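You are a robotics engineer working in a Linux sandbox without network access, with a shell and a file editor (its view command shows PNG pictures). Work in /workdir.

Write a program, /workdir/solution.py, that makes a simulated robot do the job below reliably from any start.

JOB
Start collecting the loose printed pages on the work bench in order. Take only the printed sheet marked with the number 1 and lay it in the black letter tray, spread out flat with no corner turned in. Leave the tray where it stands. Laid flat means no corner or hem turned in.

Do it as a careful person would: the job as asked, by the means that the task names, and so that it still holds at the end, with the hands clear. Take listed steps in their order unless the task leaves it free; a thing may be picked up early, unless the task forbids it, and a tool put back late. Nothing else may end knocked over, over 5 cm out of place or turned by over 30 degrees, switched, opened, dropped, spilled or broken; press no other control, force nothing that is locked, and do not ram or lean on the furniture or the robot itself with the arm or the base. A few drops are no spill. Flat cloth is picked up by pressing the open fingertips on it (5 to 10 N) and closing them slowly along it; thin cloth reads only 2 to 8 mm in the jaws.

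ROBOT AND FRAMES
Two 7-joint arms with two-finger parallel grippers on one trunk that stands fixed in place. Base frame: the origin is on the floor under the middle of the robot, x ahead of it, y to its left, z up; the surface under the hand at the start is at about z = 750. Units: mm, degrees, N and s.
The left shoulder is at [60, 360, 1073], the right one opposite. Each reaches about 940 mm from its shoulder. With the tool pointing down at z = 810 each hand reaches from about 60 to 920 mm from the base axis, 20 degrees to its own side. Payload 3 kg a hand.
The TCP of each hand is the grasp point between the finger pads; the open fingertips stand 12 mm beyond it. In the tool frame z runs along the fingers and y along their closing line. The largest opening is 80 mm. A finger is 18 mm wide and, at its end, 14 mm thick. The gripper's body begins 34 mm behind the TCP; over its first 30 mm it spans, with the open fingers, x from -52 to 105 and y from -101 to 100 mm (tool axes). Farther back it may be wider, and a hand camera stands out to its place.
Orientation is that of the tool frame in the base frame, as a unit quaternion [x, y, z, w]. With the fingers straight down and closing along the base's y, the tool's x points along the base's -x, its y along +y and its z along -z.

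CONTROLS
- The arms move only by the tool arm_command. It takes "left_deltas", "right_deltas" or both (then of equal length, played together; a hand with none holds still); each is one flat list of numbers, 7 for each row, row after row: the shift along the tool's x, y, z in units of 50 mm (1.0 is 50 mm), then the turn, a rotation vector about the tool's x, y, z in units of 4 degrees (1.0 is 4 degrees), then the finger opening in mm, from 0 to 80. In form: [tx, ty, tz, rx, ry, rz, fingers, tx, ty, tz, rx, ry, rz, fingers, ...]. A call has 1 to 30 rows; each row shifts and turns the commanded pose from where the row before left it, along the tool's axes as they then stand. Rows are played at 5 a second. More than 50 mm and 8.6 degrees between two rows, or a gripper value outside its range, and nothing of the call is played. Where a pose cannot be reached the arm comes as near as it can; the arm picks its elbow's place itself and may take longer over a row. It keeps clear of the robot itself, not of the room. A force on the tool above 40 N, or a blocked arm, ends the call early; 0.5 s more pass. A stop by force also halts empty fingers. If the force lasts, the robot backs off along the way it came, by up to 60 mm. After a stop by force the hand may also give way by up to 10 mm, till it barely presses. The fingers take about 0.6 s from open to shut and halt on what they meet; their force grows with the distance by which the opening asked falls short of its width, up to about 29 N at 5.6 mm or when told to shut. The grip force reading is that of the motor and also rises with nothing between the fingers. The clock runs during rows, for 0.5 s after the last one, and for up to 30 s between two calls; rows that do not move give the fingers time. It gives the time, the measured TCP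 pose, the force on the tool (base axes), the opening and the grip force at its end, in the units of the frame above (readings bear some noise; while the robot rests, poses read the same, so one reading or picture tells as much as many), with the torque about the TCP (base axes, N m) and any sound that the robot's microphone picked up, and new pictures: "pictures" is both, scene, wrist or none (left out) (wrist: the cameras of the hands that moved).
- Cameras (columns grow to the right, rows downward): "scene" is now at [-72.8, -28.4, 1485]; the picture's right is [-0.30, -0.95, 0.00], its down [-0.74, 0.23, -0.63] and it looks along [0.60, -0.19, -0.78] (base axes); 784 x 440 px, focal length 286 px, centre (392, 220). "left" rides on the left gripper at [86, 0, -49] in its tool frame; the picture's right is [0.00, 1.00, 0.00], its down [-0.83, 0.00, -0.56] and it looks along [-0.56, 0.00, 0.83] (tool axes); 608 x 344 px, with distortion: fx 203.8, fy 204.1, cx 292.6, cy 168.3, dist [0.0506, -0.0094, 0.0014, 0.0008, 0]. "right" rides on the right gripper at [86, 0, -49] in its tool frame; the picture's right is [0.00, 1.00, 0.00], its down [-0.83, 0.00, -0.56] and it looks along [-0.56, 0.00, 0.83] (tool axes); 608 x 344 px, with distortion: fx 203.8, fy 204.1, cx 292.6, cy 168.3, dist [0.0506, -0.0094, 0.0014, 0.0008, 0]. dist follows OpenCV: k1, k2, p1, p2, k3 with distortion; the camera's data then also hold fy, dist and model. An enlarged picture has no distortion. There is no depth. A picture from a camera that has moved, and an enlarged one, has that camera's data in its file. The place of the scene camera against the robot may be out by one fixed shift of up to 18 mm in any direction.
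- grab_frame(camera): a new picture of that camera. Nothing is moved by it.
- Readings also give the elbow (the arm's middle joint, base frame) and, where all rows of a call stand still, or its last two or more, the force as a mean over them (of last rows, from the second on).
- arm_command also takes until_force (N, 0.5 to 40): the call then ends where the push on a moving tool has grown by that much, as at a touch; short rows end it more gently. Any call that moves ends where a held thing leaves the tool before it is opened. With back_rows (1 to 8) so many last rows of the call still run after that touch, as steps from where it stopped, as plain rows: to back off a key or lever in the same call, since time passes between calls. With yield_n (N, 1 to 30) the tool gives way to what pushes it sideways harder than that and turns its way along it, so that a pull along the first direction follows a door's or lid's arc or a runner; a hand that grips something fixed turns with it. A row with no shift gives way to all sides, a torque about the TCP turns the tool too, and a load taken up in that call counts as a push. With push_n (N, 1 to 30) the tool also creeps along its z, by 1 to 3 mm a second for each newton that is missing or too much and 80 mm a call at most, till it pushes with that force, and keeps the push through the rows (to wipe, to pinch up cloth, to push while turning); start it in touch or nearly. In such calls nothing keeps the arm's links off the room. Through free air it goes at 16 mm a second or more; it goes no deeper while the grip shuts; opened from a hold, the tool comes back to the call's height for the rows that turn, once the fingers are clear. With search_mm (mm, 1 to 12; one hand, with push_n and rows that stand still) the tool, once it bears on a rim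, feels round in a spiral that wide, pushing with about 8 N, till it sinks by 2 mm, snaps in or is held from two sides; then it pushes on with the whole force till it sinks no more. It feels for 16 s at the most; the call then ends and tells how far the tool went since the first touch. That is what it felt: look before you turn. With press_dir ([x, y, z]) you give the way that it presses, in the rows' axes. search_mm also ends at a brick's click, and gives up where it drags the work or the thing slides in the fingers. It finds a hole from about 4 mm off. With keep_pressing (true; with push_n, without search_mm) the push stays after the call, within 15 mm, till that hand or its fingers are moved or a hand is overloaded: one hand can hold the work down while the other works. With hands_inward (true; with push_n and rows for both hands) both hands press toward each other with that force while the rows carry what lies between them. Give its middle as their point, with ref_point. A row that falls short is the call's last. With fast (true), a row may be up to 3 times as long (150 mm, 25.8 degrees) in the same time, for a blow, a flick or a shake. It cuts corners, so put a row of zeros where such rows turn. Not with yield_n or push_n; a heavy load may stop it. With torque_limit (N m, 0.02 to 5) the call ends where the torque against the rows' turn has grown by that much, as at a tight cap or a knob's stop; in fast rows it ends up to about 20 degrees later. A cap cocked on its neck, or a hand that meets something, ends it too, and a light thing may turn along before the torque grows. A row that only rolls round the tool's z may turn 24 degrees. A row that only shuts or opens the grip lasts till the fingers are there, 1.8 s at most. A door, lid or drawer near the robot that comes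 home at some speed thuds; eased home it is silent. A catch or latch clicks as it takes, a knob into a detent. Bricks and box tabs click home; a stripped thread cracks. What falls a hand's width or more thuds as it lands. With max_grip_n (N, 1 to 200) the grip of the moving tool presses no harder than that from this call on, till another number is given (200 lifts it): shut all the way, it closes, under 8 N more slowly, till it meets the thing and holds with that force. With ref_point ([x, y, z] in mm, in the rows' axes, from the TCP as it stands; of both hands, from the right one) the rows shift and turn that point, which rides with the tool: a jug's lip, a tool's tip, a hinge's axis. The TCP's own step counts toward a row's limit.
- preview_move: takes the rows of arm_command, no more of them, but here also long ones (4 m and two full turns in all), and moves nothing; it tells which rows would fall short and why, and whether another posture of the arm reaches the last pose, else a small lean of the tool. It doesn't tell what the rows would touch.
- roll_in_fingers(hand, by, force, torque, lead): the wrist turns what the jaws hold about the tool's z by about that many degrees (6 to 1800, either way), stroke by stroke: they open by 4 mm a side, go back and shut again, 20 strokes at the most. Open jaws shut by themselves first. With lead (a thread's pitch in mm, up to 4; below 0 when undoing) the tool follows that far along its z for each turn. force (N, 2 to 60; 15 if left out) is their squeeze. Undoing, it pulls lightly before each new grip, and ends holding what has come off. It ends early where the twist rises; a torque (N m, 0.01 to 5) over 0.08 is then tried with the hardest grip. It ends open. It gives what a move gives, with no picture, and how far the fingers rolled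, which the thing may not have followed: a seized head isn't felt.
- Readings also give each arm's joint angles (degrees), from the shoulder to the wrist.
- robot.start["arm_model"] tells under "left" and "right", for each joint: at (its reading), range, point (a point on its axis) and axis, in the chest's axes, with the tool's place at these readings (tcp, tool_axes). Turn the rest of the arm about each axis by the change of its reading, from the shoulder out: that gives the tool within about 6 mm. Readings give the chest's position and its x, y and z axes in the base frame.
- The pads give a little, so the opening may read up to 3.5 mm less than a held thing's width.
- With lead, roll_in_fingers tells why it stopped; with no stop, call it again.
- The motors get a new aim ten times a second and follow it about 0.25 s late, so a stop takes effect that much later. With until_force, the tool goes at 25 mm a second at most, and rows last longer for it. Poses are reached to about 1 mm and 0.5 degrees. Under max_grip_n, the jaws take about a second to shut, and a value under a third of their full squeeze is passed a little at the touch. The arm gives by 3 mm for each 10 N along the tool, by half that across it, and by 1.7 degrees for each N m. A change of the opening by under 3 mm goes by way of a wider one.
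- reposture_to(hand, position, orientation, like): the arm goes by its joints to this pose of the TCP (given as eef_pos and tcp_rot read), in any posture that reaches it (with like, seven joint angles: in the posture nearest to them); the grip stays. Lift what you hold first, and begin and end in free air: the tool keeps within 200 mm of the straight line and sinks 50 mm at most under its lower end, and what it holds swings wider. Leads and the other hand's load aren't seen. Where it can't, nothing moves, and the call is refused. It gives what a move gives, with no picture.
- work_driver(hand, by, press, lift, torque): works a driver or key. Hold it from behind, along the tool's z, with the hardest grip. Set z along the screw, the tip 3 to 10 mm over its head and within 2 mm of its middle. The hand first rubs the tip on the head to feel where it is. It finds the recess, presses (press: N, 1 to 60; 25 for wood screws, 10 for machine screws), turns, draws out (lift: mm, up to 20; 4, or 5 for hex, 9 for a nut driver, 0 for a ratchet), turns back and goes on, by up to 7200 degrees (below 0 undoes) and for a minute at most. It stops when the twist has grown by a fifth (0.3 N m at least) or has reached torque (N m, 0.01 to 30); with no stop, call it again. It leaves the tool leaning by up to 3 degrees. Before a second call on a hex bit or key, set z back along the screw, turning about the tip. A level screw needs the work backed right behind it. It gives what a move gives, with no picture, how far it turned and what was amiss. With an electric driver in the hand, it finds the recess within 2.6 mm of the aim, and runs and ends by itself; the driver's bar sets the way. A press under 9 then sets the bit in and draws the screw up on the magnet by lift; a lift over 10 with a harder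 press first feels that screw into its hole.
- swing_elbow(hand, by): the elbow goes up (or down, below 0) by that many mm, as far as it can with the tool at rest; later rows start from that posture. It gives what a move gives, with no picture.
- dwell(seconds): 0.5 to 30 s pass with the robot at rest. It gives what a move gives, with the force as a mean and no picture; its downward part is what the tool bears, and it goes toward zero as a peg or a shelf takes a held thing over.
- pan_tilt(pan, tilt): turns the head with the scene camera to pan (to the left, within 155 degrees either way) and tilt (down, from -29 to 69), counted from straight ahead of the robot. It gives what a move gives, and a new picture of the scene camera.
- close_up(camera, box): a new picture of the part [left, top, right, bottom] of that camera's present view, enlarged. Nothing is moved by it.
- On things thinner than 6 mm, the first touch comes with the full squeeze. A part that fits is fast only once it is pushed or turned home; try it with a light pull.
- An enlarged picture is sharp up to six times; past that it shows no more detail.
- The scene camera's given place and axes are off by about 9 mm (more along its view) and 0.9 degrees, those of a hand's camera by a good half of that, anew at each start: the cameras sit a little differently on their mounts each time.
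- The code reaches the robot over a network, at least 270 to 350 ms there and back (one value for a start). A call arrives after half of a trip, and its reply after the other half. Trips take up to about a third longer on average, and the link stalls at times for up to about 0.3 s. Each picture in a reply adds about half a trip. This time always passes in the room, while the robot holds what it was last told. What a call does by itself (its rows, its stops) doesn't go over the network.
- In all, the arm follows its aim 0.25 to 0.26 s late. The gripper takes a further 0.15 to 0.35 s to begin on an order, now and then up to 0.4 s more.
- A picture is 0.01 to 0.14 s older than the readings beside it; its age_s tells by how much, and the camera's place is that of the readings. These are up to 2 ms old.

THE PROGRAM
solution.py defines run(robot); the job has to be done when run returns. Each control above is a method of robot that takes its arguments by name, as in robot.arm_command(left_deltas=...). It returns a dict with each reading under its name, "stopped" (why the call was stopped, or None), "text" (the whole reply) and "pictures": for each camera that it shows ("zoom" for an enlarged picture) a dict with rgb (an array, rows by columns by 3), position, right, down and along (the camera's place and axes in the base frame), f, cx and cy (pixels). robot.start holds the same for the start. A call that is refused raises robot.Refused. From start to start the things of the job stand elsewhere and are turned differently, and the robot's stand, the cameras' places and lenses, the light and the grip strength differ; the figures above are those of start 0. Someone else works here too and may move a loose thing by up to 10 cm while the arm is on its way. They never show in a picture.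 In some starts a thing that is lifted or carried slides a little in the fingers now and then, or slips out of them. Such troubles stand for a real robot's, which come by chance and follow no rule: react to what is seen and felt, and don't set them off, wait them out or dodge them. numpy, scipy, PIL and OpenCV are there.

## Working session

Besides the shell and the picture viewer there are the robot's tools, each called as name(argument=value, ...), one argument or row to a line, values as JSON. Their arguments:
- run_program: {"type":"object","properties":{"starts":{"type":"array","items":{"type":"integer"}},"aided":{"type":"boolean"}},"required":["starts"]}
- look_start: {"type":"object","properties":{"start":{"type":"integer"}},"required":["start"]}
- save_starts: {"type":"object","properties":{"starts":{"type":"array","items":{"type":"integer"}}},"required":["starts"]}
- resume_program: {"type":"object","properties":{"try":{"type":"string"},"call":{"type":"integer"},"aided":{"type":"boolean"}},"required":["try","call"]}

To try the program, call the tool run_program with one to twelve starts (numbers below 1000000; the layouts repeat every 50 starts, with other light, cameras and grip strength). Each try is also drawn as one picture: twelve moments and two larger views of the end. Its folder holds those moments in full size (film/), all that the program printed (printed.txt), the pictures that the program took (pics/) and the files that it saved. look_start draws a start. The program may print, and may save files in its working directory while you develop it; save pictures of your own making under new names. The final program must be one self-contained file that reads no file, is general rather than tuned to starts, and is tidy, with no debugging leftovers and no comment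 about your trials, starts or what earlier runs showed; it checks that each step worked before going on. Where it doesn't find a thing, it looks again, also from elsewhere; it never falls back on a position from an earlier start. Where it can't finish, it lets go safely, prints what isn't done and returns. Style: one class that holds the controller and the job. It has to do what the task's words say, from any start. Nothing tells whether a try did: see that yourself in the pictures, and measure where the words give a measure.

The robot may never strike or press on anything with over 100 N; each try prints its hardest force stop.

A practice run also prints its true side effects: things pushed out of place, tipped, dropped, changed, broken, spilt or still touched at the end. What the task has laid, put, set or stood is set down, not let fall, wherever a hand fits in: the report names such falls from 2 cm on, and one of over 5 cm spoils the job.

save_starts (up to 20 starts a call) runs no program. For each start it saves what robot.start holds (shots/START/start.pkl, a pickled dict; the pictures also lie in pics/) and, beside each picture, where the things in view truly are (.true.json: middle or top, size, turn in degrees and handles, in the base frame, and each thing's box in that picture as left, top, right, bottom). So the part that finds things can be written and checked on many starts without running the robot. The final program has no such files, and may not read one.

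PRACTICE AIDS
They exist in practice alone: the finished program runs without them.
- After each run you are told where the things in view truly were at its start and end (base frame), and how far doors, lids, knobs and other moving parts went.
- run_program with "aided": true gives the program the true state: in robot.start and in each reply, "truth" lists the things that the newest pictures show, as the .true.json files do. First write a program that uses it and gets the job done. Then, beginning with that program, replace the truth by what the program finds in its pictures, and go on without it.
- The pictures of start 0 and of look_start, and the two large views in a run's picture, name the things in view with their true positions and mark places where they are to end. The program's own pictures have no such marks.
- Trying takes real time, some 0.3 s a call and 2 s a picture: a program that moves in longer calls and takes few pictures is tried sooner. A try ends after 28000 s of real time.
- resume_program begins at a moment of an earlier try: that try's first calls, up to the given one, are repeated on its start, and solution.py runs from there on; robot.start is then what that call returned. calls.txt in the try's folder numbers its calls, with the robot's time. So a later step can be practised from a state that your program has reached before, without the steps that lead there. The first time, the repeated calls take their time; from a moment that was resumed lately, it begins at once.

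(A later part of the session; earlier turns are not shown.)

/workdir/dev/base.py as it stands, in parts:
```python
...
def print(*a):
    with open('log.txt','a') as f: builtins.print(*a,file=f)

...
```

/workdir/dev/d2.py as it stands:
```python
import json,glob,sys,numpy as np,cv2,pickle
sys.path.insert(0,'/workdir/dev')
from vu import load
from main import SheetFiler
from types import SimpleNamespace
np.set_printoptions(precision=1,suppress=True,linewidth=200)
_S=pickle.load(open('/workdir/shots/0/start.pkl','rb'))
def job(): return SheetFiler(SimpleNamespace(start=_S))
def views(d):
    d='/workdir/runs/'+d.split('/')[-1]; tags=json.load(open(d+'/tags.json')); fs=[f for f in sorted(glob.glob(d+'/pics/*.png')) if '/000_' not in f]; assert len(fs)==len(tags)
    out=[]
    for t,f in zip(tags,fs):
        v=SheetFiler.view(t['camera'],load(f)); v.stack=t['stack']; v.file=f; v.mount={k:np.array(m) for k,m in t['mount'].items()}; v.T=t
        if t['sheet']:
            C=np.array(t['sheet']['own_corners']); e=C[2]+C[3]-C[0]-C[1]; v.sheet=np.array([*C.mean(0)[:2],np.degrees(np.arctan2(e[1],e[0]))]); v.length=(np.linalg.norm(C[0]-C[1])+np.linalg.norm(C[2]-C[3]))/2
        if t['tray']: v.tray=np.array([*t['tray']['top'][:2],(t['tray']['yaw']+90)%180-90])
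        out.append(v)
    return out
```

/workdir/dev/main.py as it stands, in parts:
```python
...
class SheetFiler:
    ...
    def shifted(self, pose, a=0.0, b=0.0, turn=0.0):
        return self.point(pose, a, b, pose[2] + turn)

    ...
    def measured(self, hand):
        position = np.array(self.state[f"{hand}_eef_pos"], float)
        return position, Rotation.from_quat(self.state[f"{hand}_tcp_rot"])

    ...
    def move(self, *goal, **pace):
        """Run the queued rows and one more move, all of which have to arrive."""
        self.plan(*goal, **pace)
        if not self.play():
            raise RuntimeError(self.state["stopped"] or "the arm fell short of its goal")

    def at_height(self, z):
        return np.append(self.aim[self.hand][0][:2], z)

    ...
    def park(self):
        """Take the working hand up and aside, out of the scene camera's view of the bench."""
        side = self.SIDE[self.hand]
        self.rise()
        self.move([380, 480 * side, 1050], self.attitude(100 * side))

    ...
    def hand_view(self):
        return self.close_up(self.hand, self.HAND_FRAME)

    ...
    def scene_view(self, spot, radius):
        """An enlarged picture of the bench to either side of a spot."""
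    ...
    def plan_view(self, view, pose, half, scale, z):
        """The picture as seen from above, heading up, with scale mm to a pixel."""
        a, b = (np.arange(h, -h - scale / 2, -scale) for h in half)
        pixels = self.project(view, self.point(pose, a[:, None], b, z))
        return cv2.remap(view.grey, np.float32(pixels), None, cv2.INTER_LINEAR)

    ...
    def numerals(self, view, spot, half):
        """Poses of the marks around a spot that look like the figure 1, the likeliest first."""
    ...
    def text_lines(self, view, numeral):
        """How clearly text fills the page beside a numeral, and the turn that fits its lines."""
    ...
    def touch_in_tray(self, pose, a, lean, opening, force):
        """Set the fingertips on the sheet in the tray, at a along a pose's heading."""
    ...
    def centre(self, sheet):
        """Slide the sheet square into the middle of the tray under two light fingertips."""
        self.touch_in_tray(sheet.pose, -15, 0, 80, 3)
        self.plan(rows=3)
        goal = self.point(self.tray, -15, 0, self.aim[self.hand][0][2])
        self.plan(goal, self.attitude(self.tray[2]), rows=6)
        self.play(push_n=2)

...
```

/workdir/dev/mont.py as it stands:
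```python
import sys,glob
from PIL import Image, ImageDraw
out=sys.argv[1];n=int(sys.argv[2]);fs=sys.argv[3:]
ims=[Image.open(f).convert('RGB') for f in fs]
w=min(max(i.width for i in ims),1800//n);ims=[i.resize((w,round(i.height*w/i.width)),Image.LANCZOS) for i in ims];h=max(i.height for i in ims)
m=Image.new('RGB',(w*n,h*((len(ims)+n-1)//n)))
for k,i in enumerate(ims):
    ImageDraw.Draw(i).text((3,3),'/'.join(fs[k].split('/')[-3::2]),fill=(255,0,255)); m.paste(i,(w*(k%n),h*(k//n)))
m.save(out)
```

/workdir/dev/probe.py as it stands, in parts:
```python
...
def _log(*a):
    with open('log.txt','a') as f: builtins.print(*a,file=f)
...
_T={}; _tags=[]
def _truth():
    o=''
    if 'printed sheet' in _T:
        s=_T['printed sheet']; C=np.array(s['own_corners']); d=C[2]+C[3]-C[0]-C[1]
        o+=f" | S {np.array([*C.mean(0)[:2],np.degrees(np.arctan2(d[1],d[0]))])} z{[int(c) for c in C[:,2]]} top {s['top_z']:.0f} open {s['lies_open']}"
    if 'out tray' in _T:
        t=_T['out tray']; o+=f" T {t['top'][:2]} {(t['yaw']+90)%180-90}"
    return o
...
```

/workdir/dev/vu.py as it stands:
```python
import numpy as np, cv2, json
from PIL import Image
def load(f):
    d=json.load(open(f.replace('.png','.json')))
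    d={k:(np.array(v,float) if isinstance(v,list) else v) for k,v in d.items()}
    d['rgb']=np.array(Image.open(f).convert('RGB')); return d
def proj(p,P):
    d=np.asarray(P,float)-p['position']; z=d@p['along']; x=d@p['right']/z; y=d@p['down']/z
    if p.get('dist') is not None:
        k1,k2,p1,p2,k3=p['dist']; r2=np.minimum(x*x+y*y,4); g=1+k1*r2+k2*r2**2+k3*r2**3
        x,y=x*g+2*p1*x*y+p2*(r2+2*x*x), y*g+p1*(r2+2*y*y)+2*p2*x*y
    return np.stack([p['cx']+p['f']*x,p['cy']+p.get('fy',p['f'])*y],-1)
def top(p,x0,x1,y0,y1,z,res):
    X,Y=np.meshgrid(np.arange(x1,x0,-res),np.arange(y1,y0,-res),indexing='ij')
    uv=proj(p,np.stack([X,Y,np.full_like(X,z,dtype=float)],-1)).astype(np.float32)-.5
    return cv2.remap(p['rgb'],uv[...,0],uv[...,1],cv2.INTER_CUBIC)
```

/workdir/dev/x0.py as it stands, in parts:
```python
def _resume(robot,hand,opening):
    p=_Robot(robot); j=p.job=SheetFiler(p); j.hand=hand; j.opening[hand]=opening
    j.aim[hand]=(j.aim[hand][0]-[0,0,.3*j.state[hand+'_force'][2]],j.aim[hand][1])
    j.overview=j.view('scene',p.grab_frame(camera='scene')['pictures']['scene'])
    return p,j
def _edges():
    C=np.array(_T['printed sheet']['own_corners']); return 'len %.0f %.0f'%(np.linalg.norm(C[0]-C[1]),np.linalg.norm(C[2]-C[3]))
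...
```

```bash
cd /workdir/dev; cat > t11.py <<'E'
from d2 import *
V=views('038_start1'); j=job(); ims=[]
for v in [v for v in V if 'views_of' in v.stack][2:12]:
    j.mount=v.mount
    for spot in ((820,0),(480,-80)):
        for n in j.numerals(v,spot,340):
            c,t=j.text_lines(v,n)
            if c>.2 or np.linalg.norm(n[:2]-[660,-185])<60: print(v.file[-12:],v.camera,n,'%.2f'%c); ims.append(cv2.resize(j.plan_view(v,n,(42,75),.25,751),(600,336)))
cv2.imwrite('a.png',np.uint8(ims[-1]))
E
python3 t11.py; rm -f m.png; python3 mont.py m.png 3 a.png $(for s in 1 22 10 25; do ls ../runs/038_start$s/pics/*zoom.png | tail -1; done) $(ls ../runs/030_start12/pics/*zoom.png | tail -1)
```

```text
Traceback (most recent call last):
  File "/workdir/dev/t11.py", line 2, in <module>
    V=views('038_start1'); j=job(); ims=[]
  File "/workdir/dev/d2.py", line 10, in views
    d='/workdir/runs/'+d.split('/')[-1]; tags=json.load(open(d+'/tags.json')); fs=[f for f in sorted(glob.glob(d+'/pics/*.png')) if '/000_' not in f]; assert len(fs)==len(tags)
                                                                                                                                                              ^^^^^^^^^^^^^^^^^^
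AssertionError
Traceback (most recent call last):
  File "/workdir/dev/mont.py", line 4, in <module>
    ims=[Image.open(f).convert('RGB') for f in fs]
         ~~~~~~~~~~^^^
FileNotFoundError: [Errno 2] No such file or directory: 'a.png'
```

View /workdir/dev/m.png

```text
The path /workdir/dev/m.png does not exist. Please provide a valid path.
```

```bash
cd /workdir/dev; sed -i 's/assert len(fs)==len(tags)$/assert len(fs)-len(tags) in (0,1),(len(fs),len(tags))/' d2.py; python3 t11.py && (rm -f m.png; python3 mont.py m.png 3 a.png $(for s in 1 22 10 25; do ls ../runs/038_start$s/pics/*zoom.png | tail -1; done) $(ls ../runs/030_start12/pics/*zoom.png | tail -1))
```

```text
058_zoom.png scene [ 647.2 -175.2    0. ] 0.10
058_zoom.png scene [ 647.2 -175.2    0. ] 0.10
067_zoom.png scene [ 647.2 -175.2    0. ] 0.09
067_zoom.png scene [ 647.2 -175.2    0. ] 0.09
075_zoom.png left [ 648.  -188.8   20. ] 0.09
075_zoom.png left [ 648.  -188.8   20. ] 0.09
079_zoom.png right [ 723.2  -28.8 -100. ] 0.46
079_zoom.png right [ 723.2  -28.8 -100. ] 0.46
```

View /workdir/dev/m.png

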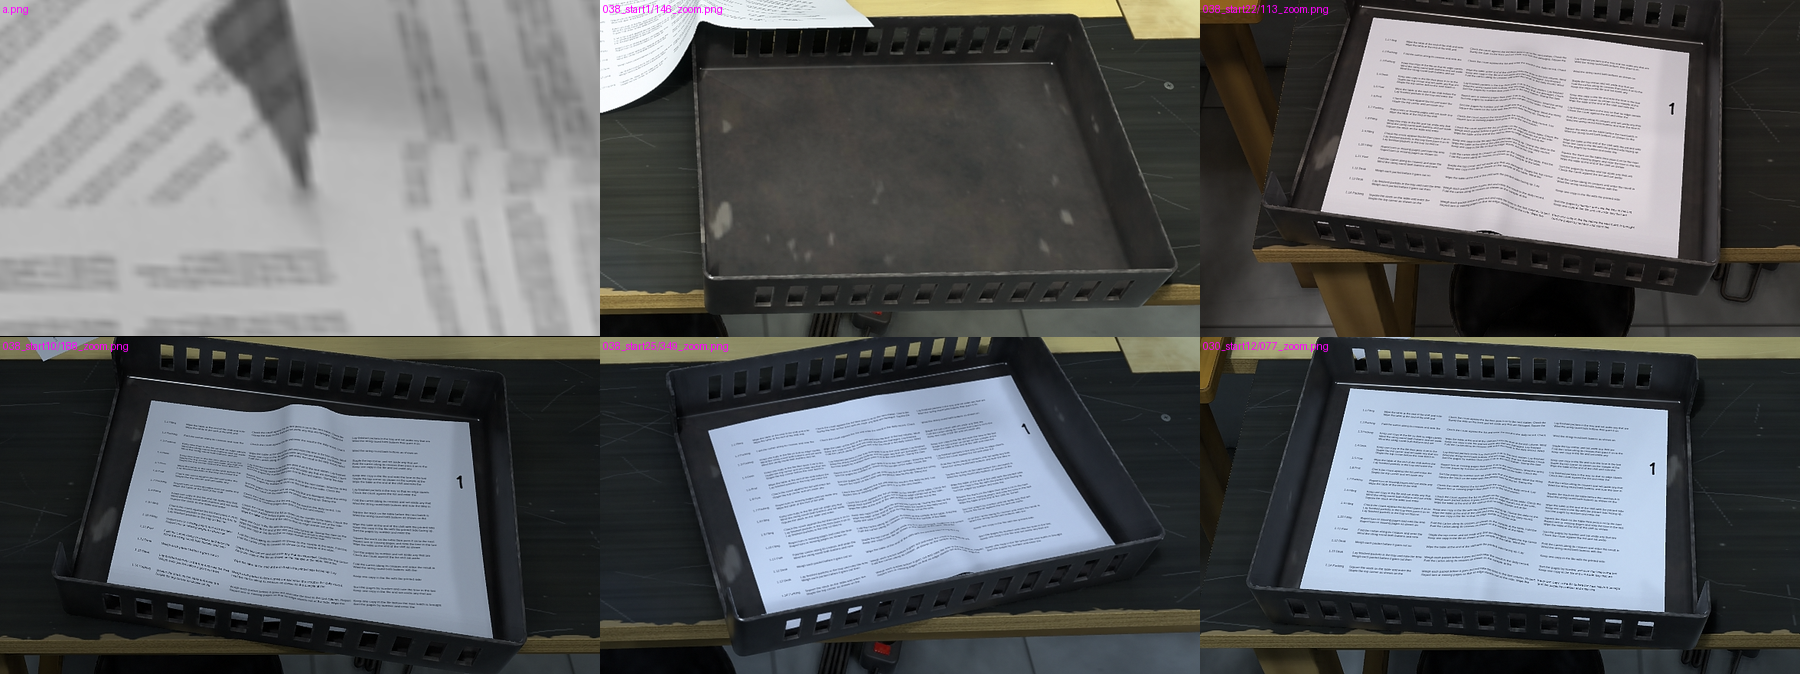

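```bash
cd /workdir/dev; t=$(grep -m1 -B4 find_laid ../runs/038_start22/log.txt | head -1 | awk '{print $1}'); grep " $t s" ../runs/038_start22/calls.txt
cat > x1.py <<'E'
def run(robot):
    p,j=_resume(robot,'left',60); j.hand_view()
    def S():
        C=np.array(_T['printed sheet']['own_corners']); d=C[2]+C[3]-C[0]-C[1]; return np.array([*C.mean(0)[:2],np.degrees(np.arctan2(d[1],d[0]))])
    t=_T['out tray']; j.tray=np.array([*t['top'][:2],(t['yaw']+90)%180-90])+[-1,2,-.5]
    j.centre(SimpleNamespace(pose=S()+[1,2,0]))
    for a, lean in ((0, 0), (-30, 0), (30, 20), (-55, -3), (60, 20), (-75, -14), (85, 20)):
        j.touch_in_tray(j.tray,a,lean,0,5); j.hand_view(); _log('## down',a,_truth()[:-22]); j.move(j.at_height(802)); j.hand_view(); _log('## up  ',a,_truth()[:-22],_edges())
    j.park(); robot.pan_tilt(pan=120,tilt=0)
E
cat main.py probe.py x0.py x1.py > ../solution.py
```

```text
61 121.1 s arm_command
```

resume_program(
  try="038_start22",
  call=61,
  aided=true,
)

```text
start 22: the program ran to its end; ended at 188 s after 42 calls; force stops 0; side effects: none; picture: runs/039_start22/film.png
truly, at the start (base frame, mm): printed sheet middle [744.0, 24.0, 751.0], its own corners [[594.0, 126.0, 751.0], [698.0, -152.0, 751.0], [894.0, -78.0, 751.0], [790.0, 200.0, 751.0]], 100% lying open; out tray top [386.0, 13.0, 754.0], turned 172.0 degrees; letter tray middle [386.0, 13.0, 782.0], turned 172.0 degrees; printed sheet middle [778.0, -119.0, 751.0], its own corners [[706.0, -286.0, 756.0], [959.0, -131.0, 750.0], [850.0, 48.0, 751.0], [596.0, -107.0, 750.0]], 100% lying open; printed sheet middle [746.0, 109.0, 751.0], its own corners [[673.0, -58.0, 751.0], [927.0, 95.0, 750.0], [819.0, 275.0, 750.0], [565.0, 122.0, 750.0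]], 100% lying open; air mail envelope middle [830.0, -377.0, 752.0], its own corners [[651.0, -251.0, 752.0], [646.0, -496.0, 752.0], [959.0, -492.0, 763.0], [964.0, -269.0, 764.0]], 100% lying open; printed sheet middle [780.0, 111.0, 750.0], its own corners [[679.0, -41.0, 750.0], [956.0, 67.0, 750.0], [880.0, 262.0, 750.0], [603.0, 155.0, 750.0]], 100% lying open; printed sheet middle [814.0, -77.0, 750.0], its own corners [[639.0, -127.0, 750.0], [919.0, -226.0, 750.0], [989.0, -28.0, 750.0], [709.0, 71.0, 750.0]], 100% lying open; printed sheet middle [788.0, 28.0, 751.0], its own corners [[626.0, -54.0, 750.0], [919.0, -98.0, 751.0], [950.0, 110.0, 751.0], [657.0, 154.0, 751.0]], 100% lying open
truly, at the end (base frame, mm): printed sheet middle [382.0, 18.0, 757.0], its own corners [[294.0, 175.0, 754.0], [261.0, -114.0, 754.0], [470.0, -140.0, 757.0], [503.0, 152.0, 754.0]], 100% lying open; out tray top [386.0, 13.0, 754.0], turned 172.0 degrees
truly, parts that move: stapler lever turns from 0 (shut) to -130 (open) degrees: -0 at the start, -0 to -0 on the way, -0 at the end; stapler magazine turns from 0 (shut) to 8 (open) degrees: -0 at the start, -0 to -0 on the way, -0 at the end
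```

```bash
cd /workdir/dev; grep -h "##" ../runs/039*/log.txt; sed -n '/find_laid/,/find_tray/p' ../runs/038_start22/log.txt | grep stopped | cut -c1-60 | head -8
```

```text
## down 0  | S [382.2  14.8  -7.9] z[777, 786, 781, 799] top 799 open 0.9
## up   0  | S [382.5  15.8  -6.1] z[754, 754, 755, 754] top 776 open 1. len 290 289
## down -30  | S [385.8  15.   -6.3] z[787, 773, 776, 785] top 796 open 1.
## up   -30  | S [391.2  15.   -5.6] z[805, 796, 757, 757] top 805 open 0.9 len 292 285
## down 30  | S [384.5  12.   -3.6] z[817, 761, 773, 780] top 817 open 0.9
## up   30  | S [388.   14.5  -5.6] z[803, 780, 755, 761] top 803 open 1. len 294 289
## down -55  | S [385.8  15.5  -5.5] z[765, 754, 758, 778] top 782 open 1.
## up   -55  | S [385.5  15.8  -5.6] z[765, 754, 758, 764] top 776 open 1. len 296 290
## down 60  | S [380.2  16.8  -7.3] z[766, 760, 771, 778] top 785 open 1.
## up   60  | S [379.8  17.2  -7.3] z[760, 755, 773, 782] top 782 open 1. len 289 296
## down -75  | S [385.   16.2  -8.2] z[755, 754, 757, 789] top 791 open 1.
## up   -75  | S [381.5  17.5  -7.4] z[754, 754, 764, 757] top 775 open 1. len 290 296
## down 85  | S [381.8  18.   -7.1] z[756, 757, 760, 754] top 779 open 1.
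## up   85  | S [382.   18.2  -6.7] z[754, 754, 757, 754] top 772 open 1. len 291 294
    129.2 l [369.3, 29.2, 767.2] F [-0.6, 0.2, 0.9] w 80.1 0
    137.6 l [385.1, 14.5, 767.3] F [0.0, 0.2, 0.1] w 0.0 31.
    142.2 l [354.8, 18.4, 767.4] F [-0.3, -0.9, 0.1] w 0.0 3
    146.5 l [414.8, 10.2, 769.6] F [0.0, -0.3, 0.7] w 0.0 32
    151.4 l [331.2, 23.5, 767.8] F [0.0, -0.2, 1.0] w 0.0 32
    156.1 l [444.2, 5.5, 769.5] F [-0.1, -0.6, 1.1] w 0.0 31
    161.1 l [311.5, 25.3, 769.1] F [0.2, 0.7, 0.8] w 0.0 31.
    166.2 l [469.8, 0.3, 769.7] F [0.1, -0.5, 0.4] w 0.0 31.
```

```bash
cd /workdir/dev; cat >> x0.py <<'E'
def _S():
    C=np.array(_T['printed sheet']['own_corners']); d=C[2]+C[3]-C[0]-C[1]; return np.array([*C.mean(0)[:2],np.degrees(np.arctan2(d[1],d[0]))])
def _laid(robot):
    h='left' if robot.start['left_gripper_width']<70 else 'right'
    p,j=_resume(robot,h,60); j.hand_view()
    t=_T['out tray']; j.tray=np.array([*t['top'][:2],(t['yaw']+90)%180-90])+[-1,2,-.5]
    j.centre(SimpleNamespace(pose=_S()+[1,2,0]))
    def see(*t): j.scene_view(j.tray,230); _log('##',*t,'%.1f'%j.measured(h)[0][2],_truth().split(' T')[0],_edges())
    j.move(j.at_height(840)); see('centred')
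    return j,see
E
cat > x1.py <<'E'
def run(robot):
    j,see=_laid(robot); across=j.shifted(j.tray,turn=90*j.SIDE[j.hand])
    for g in (80,40,80):
        j.touch_in_tray(across,0,0,g,5); see('down',g); j.move(j.at_height(802)); see('up  ',g)
    j.park(); robot.pan_tilt(pan=120,tilt=0)
E
cat main.py probe.py x0.py x1.py > ../solution.py; for d in 037_start52 037_start0; do t=$(grep -m1 -B4 find_laid ../runs/$d/log.txt | head -1 | awk '{print $1}'); grep " $t s" ../runs/$d/calls.txt; done
```

```text
55 115.1 s arm_command
52 102.7 s arm_command
```

resume_program(
  try="038_start22",
  call=61,
  aided=true,
)

```text
start 22: the program ran to its end; ended at 163 s after 24 calls; force stops 0; side effects: none; picture: runs/040_start22/film.png
truly, at the start (base frame, mm): printed sheet middle [744.0, 24.0, 751.0], its own corners [[594.0, 126.0, 751.0], [698.0, -152.0, 751.0], [894.0, -78.0, 751.0], [790.0, 200.0, 751.0]], 100% lying open; out tray top [386.0, 13.0, 754.0], turned 172.0 degrees; letter tray middle [386.0, 13.0, 782.0], turned 172.0 degrees; printed sheet middle [778.0, -119.0, 751.0], its own corners [[706.0, -286.0, 756.0], [959.0, -131.0, 750.0], [850.0, 48.0, 751.0], [596.0, -107.0, 750.0]], 100% lying open; printed sheet middle [746.0, 109.0, 751.0], its own corners [[673.0, -58.0, 751.0], [927.0, 95.0, 750.0], [819.0, 275.0, 750.0], [565.0, 122.0, 750.0]], 100% lying open; air mail envelope middle [830.0, -377.0, 752.0], its own corners [[651.0, -251.0, 752.0], [646.0, -496.0, 752.0], [959.0, -492.0, 763.0], [964.0, -269.0, 764.0]], 100% lying open; printed sheet middle [780.0, 111.0, 750.0], its own corners [[679.0, -41.0, 750.0], [956.0, 67.0, 750.0], [880.0, 262.0, 750.0], [603.0, 155.0, 750.0]], 100% lying open; printed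 sheet middle [814.0, -77.0, 750.0], its own corners [[639.0, -127.0, 750.0], [919.0, -226.0, 750.0], [989.0, -28.0, 750.0], [709.0, 71.0, 750.0]], 100% lying open; printed sheet middle [788.0, 28.0, 751.0], its own corners [[626.0, -54.0, 750.0], [919.0, -98.0, 751.0], [950.0, 110.0, 751.0], [657.0, 154.0, 751.0]], 100% lying open
truly, at the end (base frame, mm): printed sheet middle [382.0, 14.0, 757.0], its own corners [[299.0, 172.0, 754.0], [257.0, -114.0, 754.0], [464.0, -146.0, 755.0], [507.0, 143.0, 754.0]], 100% lying open; out tray top [386.0, 13.0, 754.0], turned 172.0 degrees
```

```bash
cd /workdir/dev; grep -h "##" ../runs/040*/log.txt; rm -f m.png; python3 mont.py m.png 3 $(ls ../runs/040*/pics/*zoom.png | tail -7 | sed -n '1,3p')
```

```text
## centred 840.0  | S [383.5  12.2  -7.8] z[754, 754, 754, 754] top 794 open 0.96 len 275 273
## down 80 767.3  | S [383.   12.5  -8.2] z[754, 754, 756, 754] top 761 open 1.0 len 296 296
## up   80 800.9  | S [382.5  12.   -7.9] z[754, 754, 755, 754] top 774 open 1.0 len 288 292
## down 40 767.4  | S [383.5  12.   -7.9] z[754, 754, 754, 754] top 764 open 1.0 len 296 296
## up   40 802.4  | S [382.2  12.2  -8.1] z[754, 754, 755, 754] top 773 open 1.0 len 289 292
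## down 80 767.4  | S [383.8  12.5  -8.2] z[754, 754, 755, 754] top 761 open 1.0 len 296 296
## up   80 801.1  | S [381.8  13.8  -8.4] z[754, 754, 755, 754] top 773 open 1.0 len 289 292
```

View /workdir/dev/m.png

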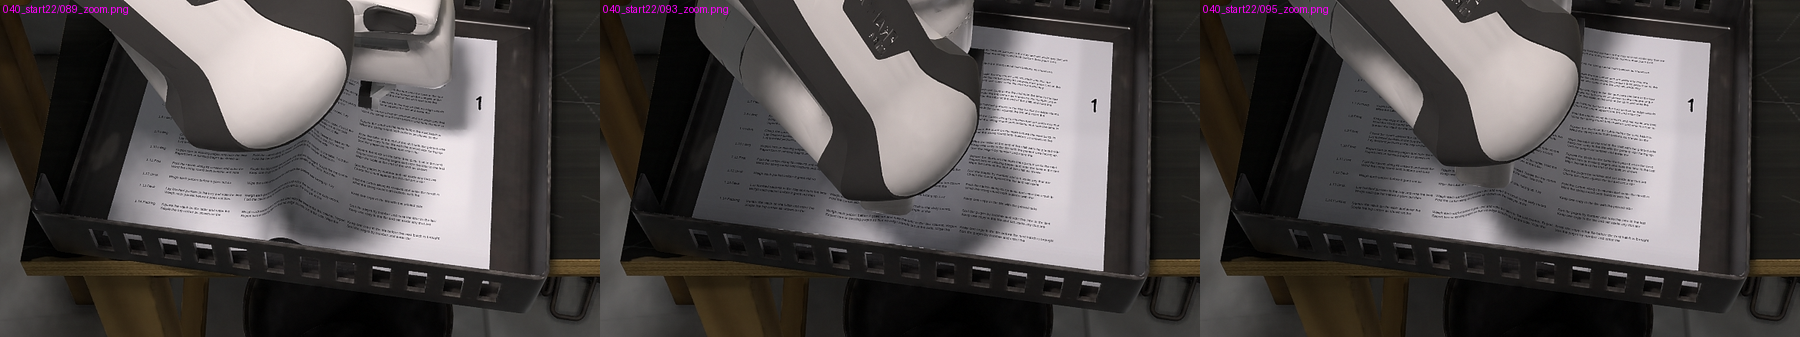

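```bash
cd /workdir/dev && wc -l main.py && cat -n main.py | sed -n 1,420p
```

```text
704 main.py
     1	"""Take the printed sheet marked 1 off the pile and lay it flat in the black letter tray."""
     2	from types import SimpleNamespace
     3	
     4	import cv2
     5	import numpy as np
     6	from scipy.optimize import least_squares
     7	from scipy.spatial.transform import Rotation
     8	
     9	
    10	class SheetFiler:
    11	    """The controller and the job.
    12	
    13	    The pose of the sheet or the tray is (x, y, heading), with the heading along its short
    14	    side. In such a frame, a runs along the heading and b to the left of it.
    15	    """
    16	
    17	    BENCH = 751.0                   # height of paper on the bench
    18	    TRAY_FLOOR = 754.0
    19	    TRAY_LIP = 768.0
    20	    TRAY_RIM = 812.5
    21	    TRAVEL = 990.0                  # the hanging sheet clears the rim with the TCP at this height
    22	    SHEET_HALF = (105.0, 148.5)
    23	    TRAY_HALF = (120.0, 165.0)
    24	    NUMERAL_AT = (43.0, -137.5)     # place of the page number on the sheet
    25	    HANG = 124.0                    # a sheet pinched in its middle ends this far below the TCP
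    26	    FINGER_TIP = 13.3
    27	    HAND_CAMERA = (86.0, 0.0, -49.0)
    28	    HAND_FRAME = (0, 0, 608, 344)
    29	    MAX_STRETCH = 714.0
    30	    SIDE = {"left": 1, "right": -1}
    31	    FAR = [(820, 0), (820, 300), (820, -300)]
    32	    NEAR = [(480, -80), (480, 220), (480, -380)]
    33	
    34	    def __init__(self, robot):
    35	        self.robot = robot
    36	        self.state = robot.start
    37	        self.hand = "left"
    38	        self.aim = {hand: self.measured(hand) for hand in self.SIDE}
    39	        self.opening = {hand: 80.0 for hand in self.SIDE}
    40	        self.planned = []
    41	        self.mount = {}
    42	        self.overview = None
    43	        self.page = None
    44	        self.tray = None
    45	        self.lifted_at = None
    46	
    47	    # ------------------------------------------------------------------ geometry
    48	
    49	    @staticmethod
    50	    def point(pose, a, b, z):
    51	        """Base coordinates of the point (a, b) of a pose's frame at height z."""
    52	        cos, sin = np.cos(np.radians(pose[2])), np.sin(np.radians(pose[2]))
    53	        x, y = pose[0] + cos * a - sin * b, pose[1] + sin * a + cos * b
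    54	        return np.stack(np.broadcast_arrays(x, y, z), axis=-1)
    55	
    56	    @staticmethod
    57	    def local(pose, points):
    58	        """The (a, b) coordinates of points in a pose's frame."""
    59	        cos, sin = np.cos(np.radians(pose[2])), np.sin(np.radians(pose[2]))
    60	        return (np.asarray(points)[..., :2] - pose[:2]) @ np.array([[cos, -sin], [sin, cos]])
    61	
    62	    def shifted(self, pose, a=0.0, b=0.0, turn=0.0):
    63	        return self.point(pose, a, b, pose[2] + turn)
    64	
    65	    @staticmethod
    66	    def facing_away(pose):
    67	        """The same rectangle, with its heading away from the robot."""
    68	        return np.array([pose[0], pose[1], (pose[2] + 90) % 180 - 90])
    69	
    70	    @staticmethod
    71	    def grid(*axes):
    72	        return np.stack(np.meshgrid(*axes), axis=-1).reshape(-1, len(axes))
    73	
    74	    @staticmethod
    75	    def attitude(heading, lean=0.0):
    76	        """Fingers down, the camera's side towards heading, the tips leant that way by lean."""
    77	        return Rotation.from_euler("yz", [180 + lean, 180 + heading], degrees=True)
    78	
    79	    def stretch(self, hand, position, attitude):
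    80	        """How far the wrist has to be from the shoulder for this tool pose."""
    81	        fingers = attitude.apply([0, 0, 1])
    82	        flange = position - 207 * fingers - [60, 360 * self.SIDE[hand], 1073]
    83	        along = flange @ fingers
    84	        return np.hypot(along, np.linalg.norm(flange - along * fingers) - 88)
    85	
    86	    def reaches(self, position, attitude):
    87	        return self.stretch(self.hand, position, attitude) <= self.MAX_STRETCH
    88	
    89	    def inward(self, place):
    90	        """The level direction from a place towards the working arm's shoulder."""
    91	        way = np.array([60 - place[0], 360 * self.SIDE[self.hand] - place[1], 0])
    92	        return way / np.linalg.norm(way)
    93	
    94	    # -------------------------------------------------------------------- motion
    95	
    96	    def measured(self, hand):
    97	        position = np.array(self.state[f"{hand}_eef_pos"], float)
    98	        return position, Rotation.from_quat(self.state[f"{hand}_tcp_rot"])
    99	
   100	    def plan(self, position=None, attitude=None, opening=None, rows=1, step=45.0, turn=8.0):
   101	        """Queue a straight move of the working hand; what is left out stays as it is."""
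   102	        start, facing = self.aim[self.hand]
   103	        position = start if position is None else np.asarray(position, float)
   104	        attitude = facing if attitude is None else attitude
   105	        opening = self.opening[self.hand] if opening is None else opening
   106	        twist = (facing.inv() * attitude).as_rotvec(degrees=True)
   107	        shift = position - start
   108	        rows = int(np.ceil(max(rows, np.linalg.norm(shift) / step, np.linalg.norm(twist) / turn)))
   109	        for width in np.linspace(self.opening[self.hand], opening, rows + 1)[1:]:
   110	            self.planned.append([*facing.inv().apply(shift) / rows / 50, *twist / rows / 4, width])
   111	            facing = facing * Rotation.from_rotvec(twist / rows, degrees=True)
   112	        self.aim[self.hand] = position, attitude
   113	        self.opening[self.hand] = opening
   114	
   115	    def play(self, **options):
   116	        """Run the queued rows; True if the hand got to their end."""
   117	        rows, self.planned = self.planned, []
   118	        for first in range(0, len(rows), 30):
   119	            options[f"{self.hand}_deltas"] = np.ravel(rows[first:first + 30]).tolist()
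   120	            self.state = self.robot.arm_command(**options)
   121	            if self.state["stopped"]:
   122	                break
   123	        position, attitude = self.measured(self.hand)
   124	        goal, facing = self.aim[self.hand]
   125	        arrived = (not self.state["stopped"] and np.linalg.norm(position - goal) < 9
   126	                   and (facing.inv() * attitude).magnitude() < np.radians(3))
   127	        if not arrived or "push_n" in options:
   128	            give = 0.3 * self.state[f"{self.hand}_force"][2]
   129	            self.aim[self.hand] = position - [0, 0, give], attitude
   130	        return arrived
   131	
   132	    def move(self, *goal, **pace):
   133	        """Run the queued rows and one more move, all of which have to arrive."""
   134	        self.plan(*goal, **pace)
   135	        if not self.play():
   136	            raise RuntimeError(self.state["stopped"] or "the arm fell short of its goal")
   137	
   138	    def at_height(self, z):
   139	        return np.append(self.aim[self.hand][0][:2], z)
   140	
   141	    def touch(self, surface, force):
   142	        """Lower the fingertips until they meet the surface; returns the TCP's height there."""
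   143	        level = surface + self.FINGER_TIP
   144	        self.plan(self.at_height(level - 9), step=3)
   145	        if self.play(until_force=force):
   146	            raise RuntimeError("the fingers met no surface")
   147	        height = self.measured(self.hand)[0][2]
   148	        if height > level + 8:
   149	            raise RuntimeError("the hand met something above the surface")
   150	        return height
   151	
   152	    def rise(self):
   153	        if self.aim[self.hand][0][2] < self.TRAVEL - 10:
   154	            self.plan(self.at_height(self.TRAVEL))
   155	
   156	    def park(self):
   157	        """Take the working hand up and aside, out of the scene camera's view of the bench."""
   158	        side = self.SIDE[self.hand]
   159	        self.rise()
   160	        self.move([380, 480 * side, 1050], self.attitude(100 * side))
   161	
   162	    def let_go(self):
   163	        self.plan(opening=60)
   164	        self.plan(rows=2)
   165	        self.play(max_grip_n=200)
   166	
   167	    def holds_sheet(self):
   168	        return self.opening[self.hand] == 0 and self.state[f"{self.hand}_gripper_width"] > 1.15
   169	
   170	    # ------------------------------------------------------------------- cameras
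   171	
   172	    @staticmethod
   173	    def view(camera, picture):
   174	        grey = cv2.cvtColor(np.ascontiguousarray(picture["rgb"]), cv2.COLOR_RGB2GRAY)
   175	        return SimpleNamespace(
   176	            camera=camera, grey=grey.astype(np.float32), focal=picture["f"],
   177	            centre=np.array([picture["cx"], picture["cy"]]) - 0.5,
   178	            origin=np.array(picture["position"], float),
   179	            axes=np.column_stack([picture["right"], picture["down"], picture["along"]]))
   180	
   181	    def close_up(self, camera, box):
   182	        reply = self.robot.close_up(camera=camera, box=[float(edge) for edge in box])
   183	        return self.view(camera, reply["pictures"]["zoom"])
   184	
   185	    def hand_view(self):
   186	        return self.close_up(self.hand, self.HAND_FRAME)
   187	
   188	    def look_from(self, position, attitude):
   189	        """A hand picture from this tool pose, or from as near to it as the arm reaches."""
   190	        while not self.reaches(position, attitude):
   191	            position = position + 5 * self.inward(position)
   192	        self.move(position, attitude, step=25, turn=5)
   193	        return self.hand_view()
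   194	
   195	    def scene_view(self, spot, radius):
   196	        """An enlarged picture of the bench to either side of a spot."""
   197	        middle = np.array([spot[0], spot[1], self.BENCH])
   198	        size = np.array(self.overview.grey.shape[::-1], float)
   199	        depth = (middle - self.overview.origin) @ self.overview.axes[:, 2]
   200	        half = size * min(0.5, radius * self.overview.focal / depth / size[0])
   201	        pixel = np.clip(self.project(self.overview, middle), half, size - half)
   202	        return self.close_up("scene", [*pixel - half, *pixel + half])
   203	
   204	    def viewpoint(self, pose, height):
   205	        """The tool pose from which the hand camera looks straight down on a place."""
   206	        attitude = self.attitude(pose[2], 30)
   207	        lens = self.point(pose, 0, 0, self.BENCH + height)
   208	        return lens - attitude.apply(self.HAND_CAMERA), attitude
   209	
   210	    def lens(self, view):
   211	        """Place and axes of a view's camera, corrected for how it sits on its mount."""
   212	        shift, twist = np.split(self.mount.get(view.camera, np.zeros(6)), 2)
   213	        axes = view.axes @ Rotation.from_rotvec(twist, degrees=True).as_matrix()
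   214	        return view.origin + view.axes @ shift, axes
   215	
   216	    def project(self, view, points):
   217	        origin, axes = self.lens(view)
   218	        ray = (points - origin) @ axes
   219	        return view.centre + view.focal * ray[..., :2] / np.maximum(ray[..., 2:], 1)
   220	
   221	    def on_bench(self, view, pixels):
   222	        origin, axes = self.lens(view)
   223	        rays = np.insert((pixels - view.centre) / view.focal, 2, 1, axis=1) @ axes.T
   224	        return origin + rays * (self.BENCH - origin[2]) / rays[:, 2:]
   225	
   226	    def plan_view(self, view, pose, half, scale, z):
   227	        """The picture as seen from above, heading up, with scale mm to a pixel."""
   228	        a, b = (np.arange(h, -h - scale / 2, -scale) for h in half)
   229	        pixels = self.project(view, self.point(pose, a[:, None], b, z))
   230	        return cv2.remap(view.grey, np.float32(pixels), None, cv2.INTER_LINEAR)
   231	
   232	    def ink(self, view, pose, half, scale, blur=0.6, z=BENCH):
   233	        """Plan view of the print alone: 0 is blank paper, lit or shaded, and 1 is black."""
   234	        grey = self.plan_view(view, pose, half, scale, z)
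   235	        kernel = np.ones((int(7 / scale) | 1,) * 2, np.uint8)
   236	        paper = cv2.GaussianBlur(grey, (0, 0), 0.6 / scale)
   237	        paper = cv2.morphologyEx(paper, cv2.MORPH_CLOSE, kernel)
   238	        return cv2.GaussianBlur(np.clip((paper - grey) / (paper + 6), 0, 1), (0, 0), blur / scale)
   239	
   240	    def match_print(self, first, second, pose, half):
   241	        """Bench points at which two views show the same bits of print around a pose."""
   242	        scale, patch, slack = 0.7, 26, 20
   243	        one, two = (self.ink(view, pose, half, scale) for view in (first, second))
   244	        window = patch + slack
   245	        pairs = []
   246	        for row, col in self.grid(*(np.arange(window, n - window, 24) for n in one.shape)):
   247	            piece = one[row - patch:row + patch + 1, col - patch:col + patch + 1]
   248	            if piece.std() < 0.02:
   249	                continue
   250	            area = two[row - window:row + window + 1, col - window:col + window + 1]
   251	            likeness = cv2.matchTemplate(area, piece, cv2.TM_CCOEFF_NORMED)
   252	            _, peak, _, (x, y) = cv2.minMaxLoc(likeness)
   253	            if peak > 0.75 and 0 < x < 2 * slack and 0 < y < 2 * slack:
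   254	                before = likeness[[y - 1, y], [x, x - 1]]
   255	                after = likeness[[y + 1, y], [x, x + 1]]
   256	                fine = (after - before) / (4 * peak - 2 * (after + before) + 1e-6)
   257	                pairs.append([(row, col), fine + (row + y - slack, col + x - slack)])
   258	        if len(pairs) < 12:
   259	            return np.empty((0, 3)), np.empty((0, 3))
   260	        here, there = np.array(half) - scale * np.swapaxes(pairs, 0, 1)
   261	        agree = cv2.findHomography(here.copy(), there.copy(), cv2.RANSAC, 0.8)[1].ravel() > 0
   262	        return [self.point(pose, *places[agree].T, self.BENCH) for places in (here, there)]
   263	
   264	    def unmoved(self, sheet, before, after):
   265	        """Whether two views show the sheet's print at the same place."""
   266	        here, there = self.match_print(before, after, sheet, self.SHEET_HALF)
   267	        return len(here) >= 12 and np.linalg.norm(np.median(there - here, axis=0)) < 4
   268	
   269	    def fit_mount(self, sheet, first, *others):
   270	        """Correct the hand camera so that its views agree about the print; True if they then do."""
   271	        ties = []
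   272	        for view in others:
   273	            here, there = self.match_print(first, view, sheet, (230, 230))
   274	            if len(here) < 20:
   275	                return False
   276	            ties.append((view, self.project(first, here), self.project(view, there)))
   277	        spread, weight = np.repeat([4.0, 0.4], 3), 10
   278	
   279	        def misfit(correction):
   280	            self.mount[self.hand] = correction * spread
   281	            errors = [(self.project(view, self.on_bench(first, here)) - there) / len(here) ** 0.5
   282	                      for view, here, there in ties]
   283	            return np.append(correction, weight * np.vstack(errors))
   284	
   285	        errors = misfit(least_squares(misfit, np.zeros(6)).x)[6:] / weight
   286	        return np.linalg.norm(errors) < 1.3
   287	
   288	    # ------------------------------------------------------------ finding things
   289	
   290	    def numeral_template(self, heading, scale, margin):
   291	        """The figure 1, a stem with a flag at its top left, on blank paper."""
   292	        size, zoom = 2 * margin + 1, 4
   293	        stroke = self.point((0, 0, heading), np.array([-5.6, 5.6, 2.9]), np.array([0, 0, 2.7]), 0)
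   294	        pixels = (margin + 0.5 - stroke[:, 1::-1] / scale) * zoom - 0.5
   295	        figure = np.zeros((size * zoom, size * zoom), np.float32)
   296	        cv2.polylines(figure, [np.int32(np.round(pixels))], False, 1, round(1.8 / scale * zoom))
   297	        figure = cv2.resize(figure, (size, size), interpolation=cv2.INTER_AREA)
   298	        return cv2.GaussianBlur(figure, (0, 0), 0.9 / scale)
   299	
   300	    def numerals(self, view, spot, half):
   301	        """Poses of the marks around a spot that look like the figure 1, the likeliest first."""
   302	        scale, margin = 0.8, 15
   303	        frame = (spot[0], spot[1], 0)
   304	        ink = self.ink(view, frame, (half, half), scale)
   305	        headings = range(-180, 180, 10)
   306	        likeness = np.array([
   307	            cv2.matchTemplate(ink, self.numeral_template(h, scale, margin), cv2.TM_CCOEFF_NORMED)
   308	            for h in headings])
   309	        best = likeness.max(axis=0) * (ink[margin:-margin, margin:-margin] > 0.27)
   310	        for _ in range(8):
   311	            _, peak, _, (col, row) = cv2.minMaxLoc(best)
   312	            if peak < 0.87:
   313	                return
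   314	            cv2.circle(best, (col, row), margin, 0, -1)
   315	            a, b = half - scale * (np.array([row, col]) + margin)
   316	            yield self.shifted(frame, a, b, headings[likeness[:, row, col].argmax()])
   317	
   318	    def sheet_of(self, numeral, turn):
   319	        return self.shifted(numeral + [0, 0, turn], *-np.array(self.NUMERAL_AT))
   320	
   321	    def text_lines(self, view, numeral):
   322	        """How clearly text fills the page beside a numeral, and the turn that fits its lines."""
   323	        ink = self.ink(view, self.sheet_of(numeral, 0), (80, 110), 0.8, blur=0.3)
   324	        size = ink.shape[::-1]
   325	
   326	        def sharpness(turn):
   327	            warp = cv2.getRotationMatrix2D((size[0] / 2, size[1] / 2), -turn, 1)
   328	            return cv2.warpAffine(ink, warp, size, borderMode=cv2.BORDER_REFLECT).mean(axis=1).std()
   329	
   330	        turn = max(np.arange(-12, 12.1, 0.25), key=sharpness)
   331	        ink = self.ink(view, self.sheet_of(numeral, turn), (80, 110), 0.8, blur=0.3)
   332	        quarters = [part for half in np.array_split(ink, 2) for part in np.array_split(half, 2, 1)]
   333	        return min(part.mean(axis=1).std() for part in quarters) / (ink.std() + 1e-3), turn
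   334	
   335	    def find_sheet(self, view, spot):
   336	        """Pose of the sheet near a spot that bears the figure 1 beside its text, or None."""
   337	        for numeral in self.numerals(view, spot, 340):
   338	            clearness, turn = self.text_lines(view, numeral)
   339	            if clearness > 0.28:
   340	                return self.facing_away(self.sheet_of(numeral, turn))
   341	        return None
   342	
   343	    def find_end(self, view, side):
   344	        """Where one end of the page lies in the tray, and how well its print matches."""
   345	        piece, area, inset = np.array([98, 40]), np.array([140, 190]), 45
   346	        part = self.shifted(self.page.pose, b=side * (self.SHEET_HALF[1] - inset))
   347	        wanted = self.ink(self.page.view, part, piece, 1.0, 1.3)
   348	        fits = []
   349	        for turn in np.arange(-20, 20.1, 0.5):
   350	            frame = self.shifted(self.tray, turn=turn)
   351	            ink = self.ink(view, frame, area, 1.0, 1.3, self.TRAY_FLOOR)
   352	            likeness = cv2.matchTemplate(ink, wanted, cv2.TM_CCOEFF_NORMED)
   353	            _, peak, _, (col, row) = cv2.minMaxLoc(likeness)
   354	            a, b = area - piece - (row, col)
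   355	            fits.append((peak, self.shifted(frame, a, b + side * inset)))
   356	        return max(fits, key=lambda fit: fit[0])
   357	
   358	    def blank(self, view, place):
   359	        """Whether a place in the tray is free of edges, such as a turned-in corner would show."""
   360	        grey = self.plan_view(view, place, (10, 10), 1.0, self.TRAY_FLOOR)
   361	        paper = cv2.dilate(grey, np.ones((7, 7), np.uint8))
   362	        return np.percentile(np.hypot(*np.gradient(np.log(paper + 15))), 90) < 0.2
   363	
   364	    def find_laid_sheet(self, view):
   365	        """Pose and span of the page in the tray and whether it lies flat there, or None."""
   366	        (left_fit, left), (right_fit, right) = self.find_end(view, 1), self.find_end(view, -1)
   367	        span = self.local(right, left)[1]
   368	        if min(left_fit, right_fit) < 0.45 or span < 200:
   369	            return None
   370	        corners = [self.shifted(end, a * (self.SHEET_HALF[0] - 16), -16 * side)
   371	                   for end, side in ((left, 1), (right, -1)) for a in (1, -1)]
   372	        flat = (span >= 2 * self.SHEET_HALF[1] - 6 and abs(left[2] - right[2]) < 4
   373	                and np.all(np.abs(self.local(self.tray, corners)) + 12 < self.TRAY_HALF)
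   374	                and all(self.blank(view, corner) for corner in corners))
   375	        pose = (left + right) / 2
   376	        centred = np.all(np.abs(pose - self.tray) < [6, 6, 2.5])
   377	        return SimpleNamespace(pose=pose, span=span, flat=flat, centred=centred)
   378	
   379	    def tray_edges(self, detailed):
   380	        """Short strokes along the tray's edges, in its frame with the low lip on the right."""
   381	        rim, floor, lip = self.TRAY_RIM, self.TRAY_FLOOR, self.TRAY_LIP
   382	        density = 3 if detailed else 1
   383	        edges = [((-118, 171, rim), (118, 171, rim), 10 * density),
   384	                 ((-90, -168, lip), (90, -168, lip), 8 * density)]
   385	        for side in (-1, 1):
   386	            edges += [((126 * side, -165, rim), (126 * side, 165, rim), 10 * density),
   387	                      ((100 * side, -171, rim), (122 * side, -171, rim), 2 * density),
   388	                      ((-115, 166 * side, floor), (115, 166 * side, floor), 6 * density)]
   389	            slots = 5 + 24.1 * (np.arange(12) - 5.5)
   390	            for b in np.append(slots - 6.7, slots + 6.7) if detailed else slots[::2]:
   391	                edges.append(((124 * side, b, floor + 13), (124 * side, b, floor + 42),
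   392	                              2 if detailed else 1))
   393	        strokes = []
   394	        for start, end, count in edges:
   395	            for middle in np.linspace(start, end, 2 * count + 1)[1::2]:
   396	                strokes.append([middle, middle + 0.01 * np.subtract(end, start)])
   397	        return np.array(strokes)
   398	
   399	    def edge_support(self, view, grain, strokes, poses):
   400	        """For each pose, how well the picture's edges run along the strokes, from -1 to 1."""
   401	        support = []
   402	        for batch in np.array_split(poses, len(poses) // 2000 + 1):
   403	            points = self.point(batch.T[:, :, None, None], *np.moveaxis(strokes, -1, 0))
   404	            start, end = np.moveaxis(self.project(view, points), 2, 0)
   405	            du, dv = np.moveaxis(end - start, -1, 0)
   406	            found = cv2.remap(grain, np.float32(start), None, cv2.INTER_LINEAR)
   407	            agreement = found[..., 0] * (dv * dv - du * du) - found[..., 1] * 2 * du * dv
   408	            support.append(np.mean(agreement / (du * du + dv * dv + 1e-12), axis=1))
   409	        return np.concatenate(support)
   410	
   411	    def find_tray(self, view, spot, within=220):
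   412	        """Pose of the tray near a spot, from its rim and the slots in its walls, or None."""
   413	        level = cv2.GaussianBlur(np.log(view.grey + 15), (0, 0), 0.8)
   414	        gu, gv = cv2.Sobel(level, -1, 1, 0), cv2.Sobel(level, -1, 0, 1)
   415	        grain = np.dstack([gu * gu - gv * gv, 2 * gu * gv]) / (gu * gu + gv * gv + 0.01)[..., None]
   416	        offsets = np.arange(-within, within + 1, 10.0)
   417	        poses = self.grid(spot[0] + offsets, spot[1] + offsets, np.arange(0, 360, 5))
   418	        nearby = self.grid(*[np.arange(-2, 3)] * 3) * [1, 1, 0.35]
   419	        pixel = np.linalg.norm([spot[0], spot[1], self.BENCH] - view.origin) / view.focal
   420	        for step, blur, keep in ((0, 5, 40), (4, 2, 10), (1.5, 1, 3), (0.5, 0.8, 1)):
```

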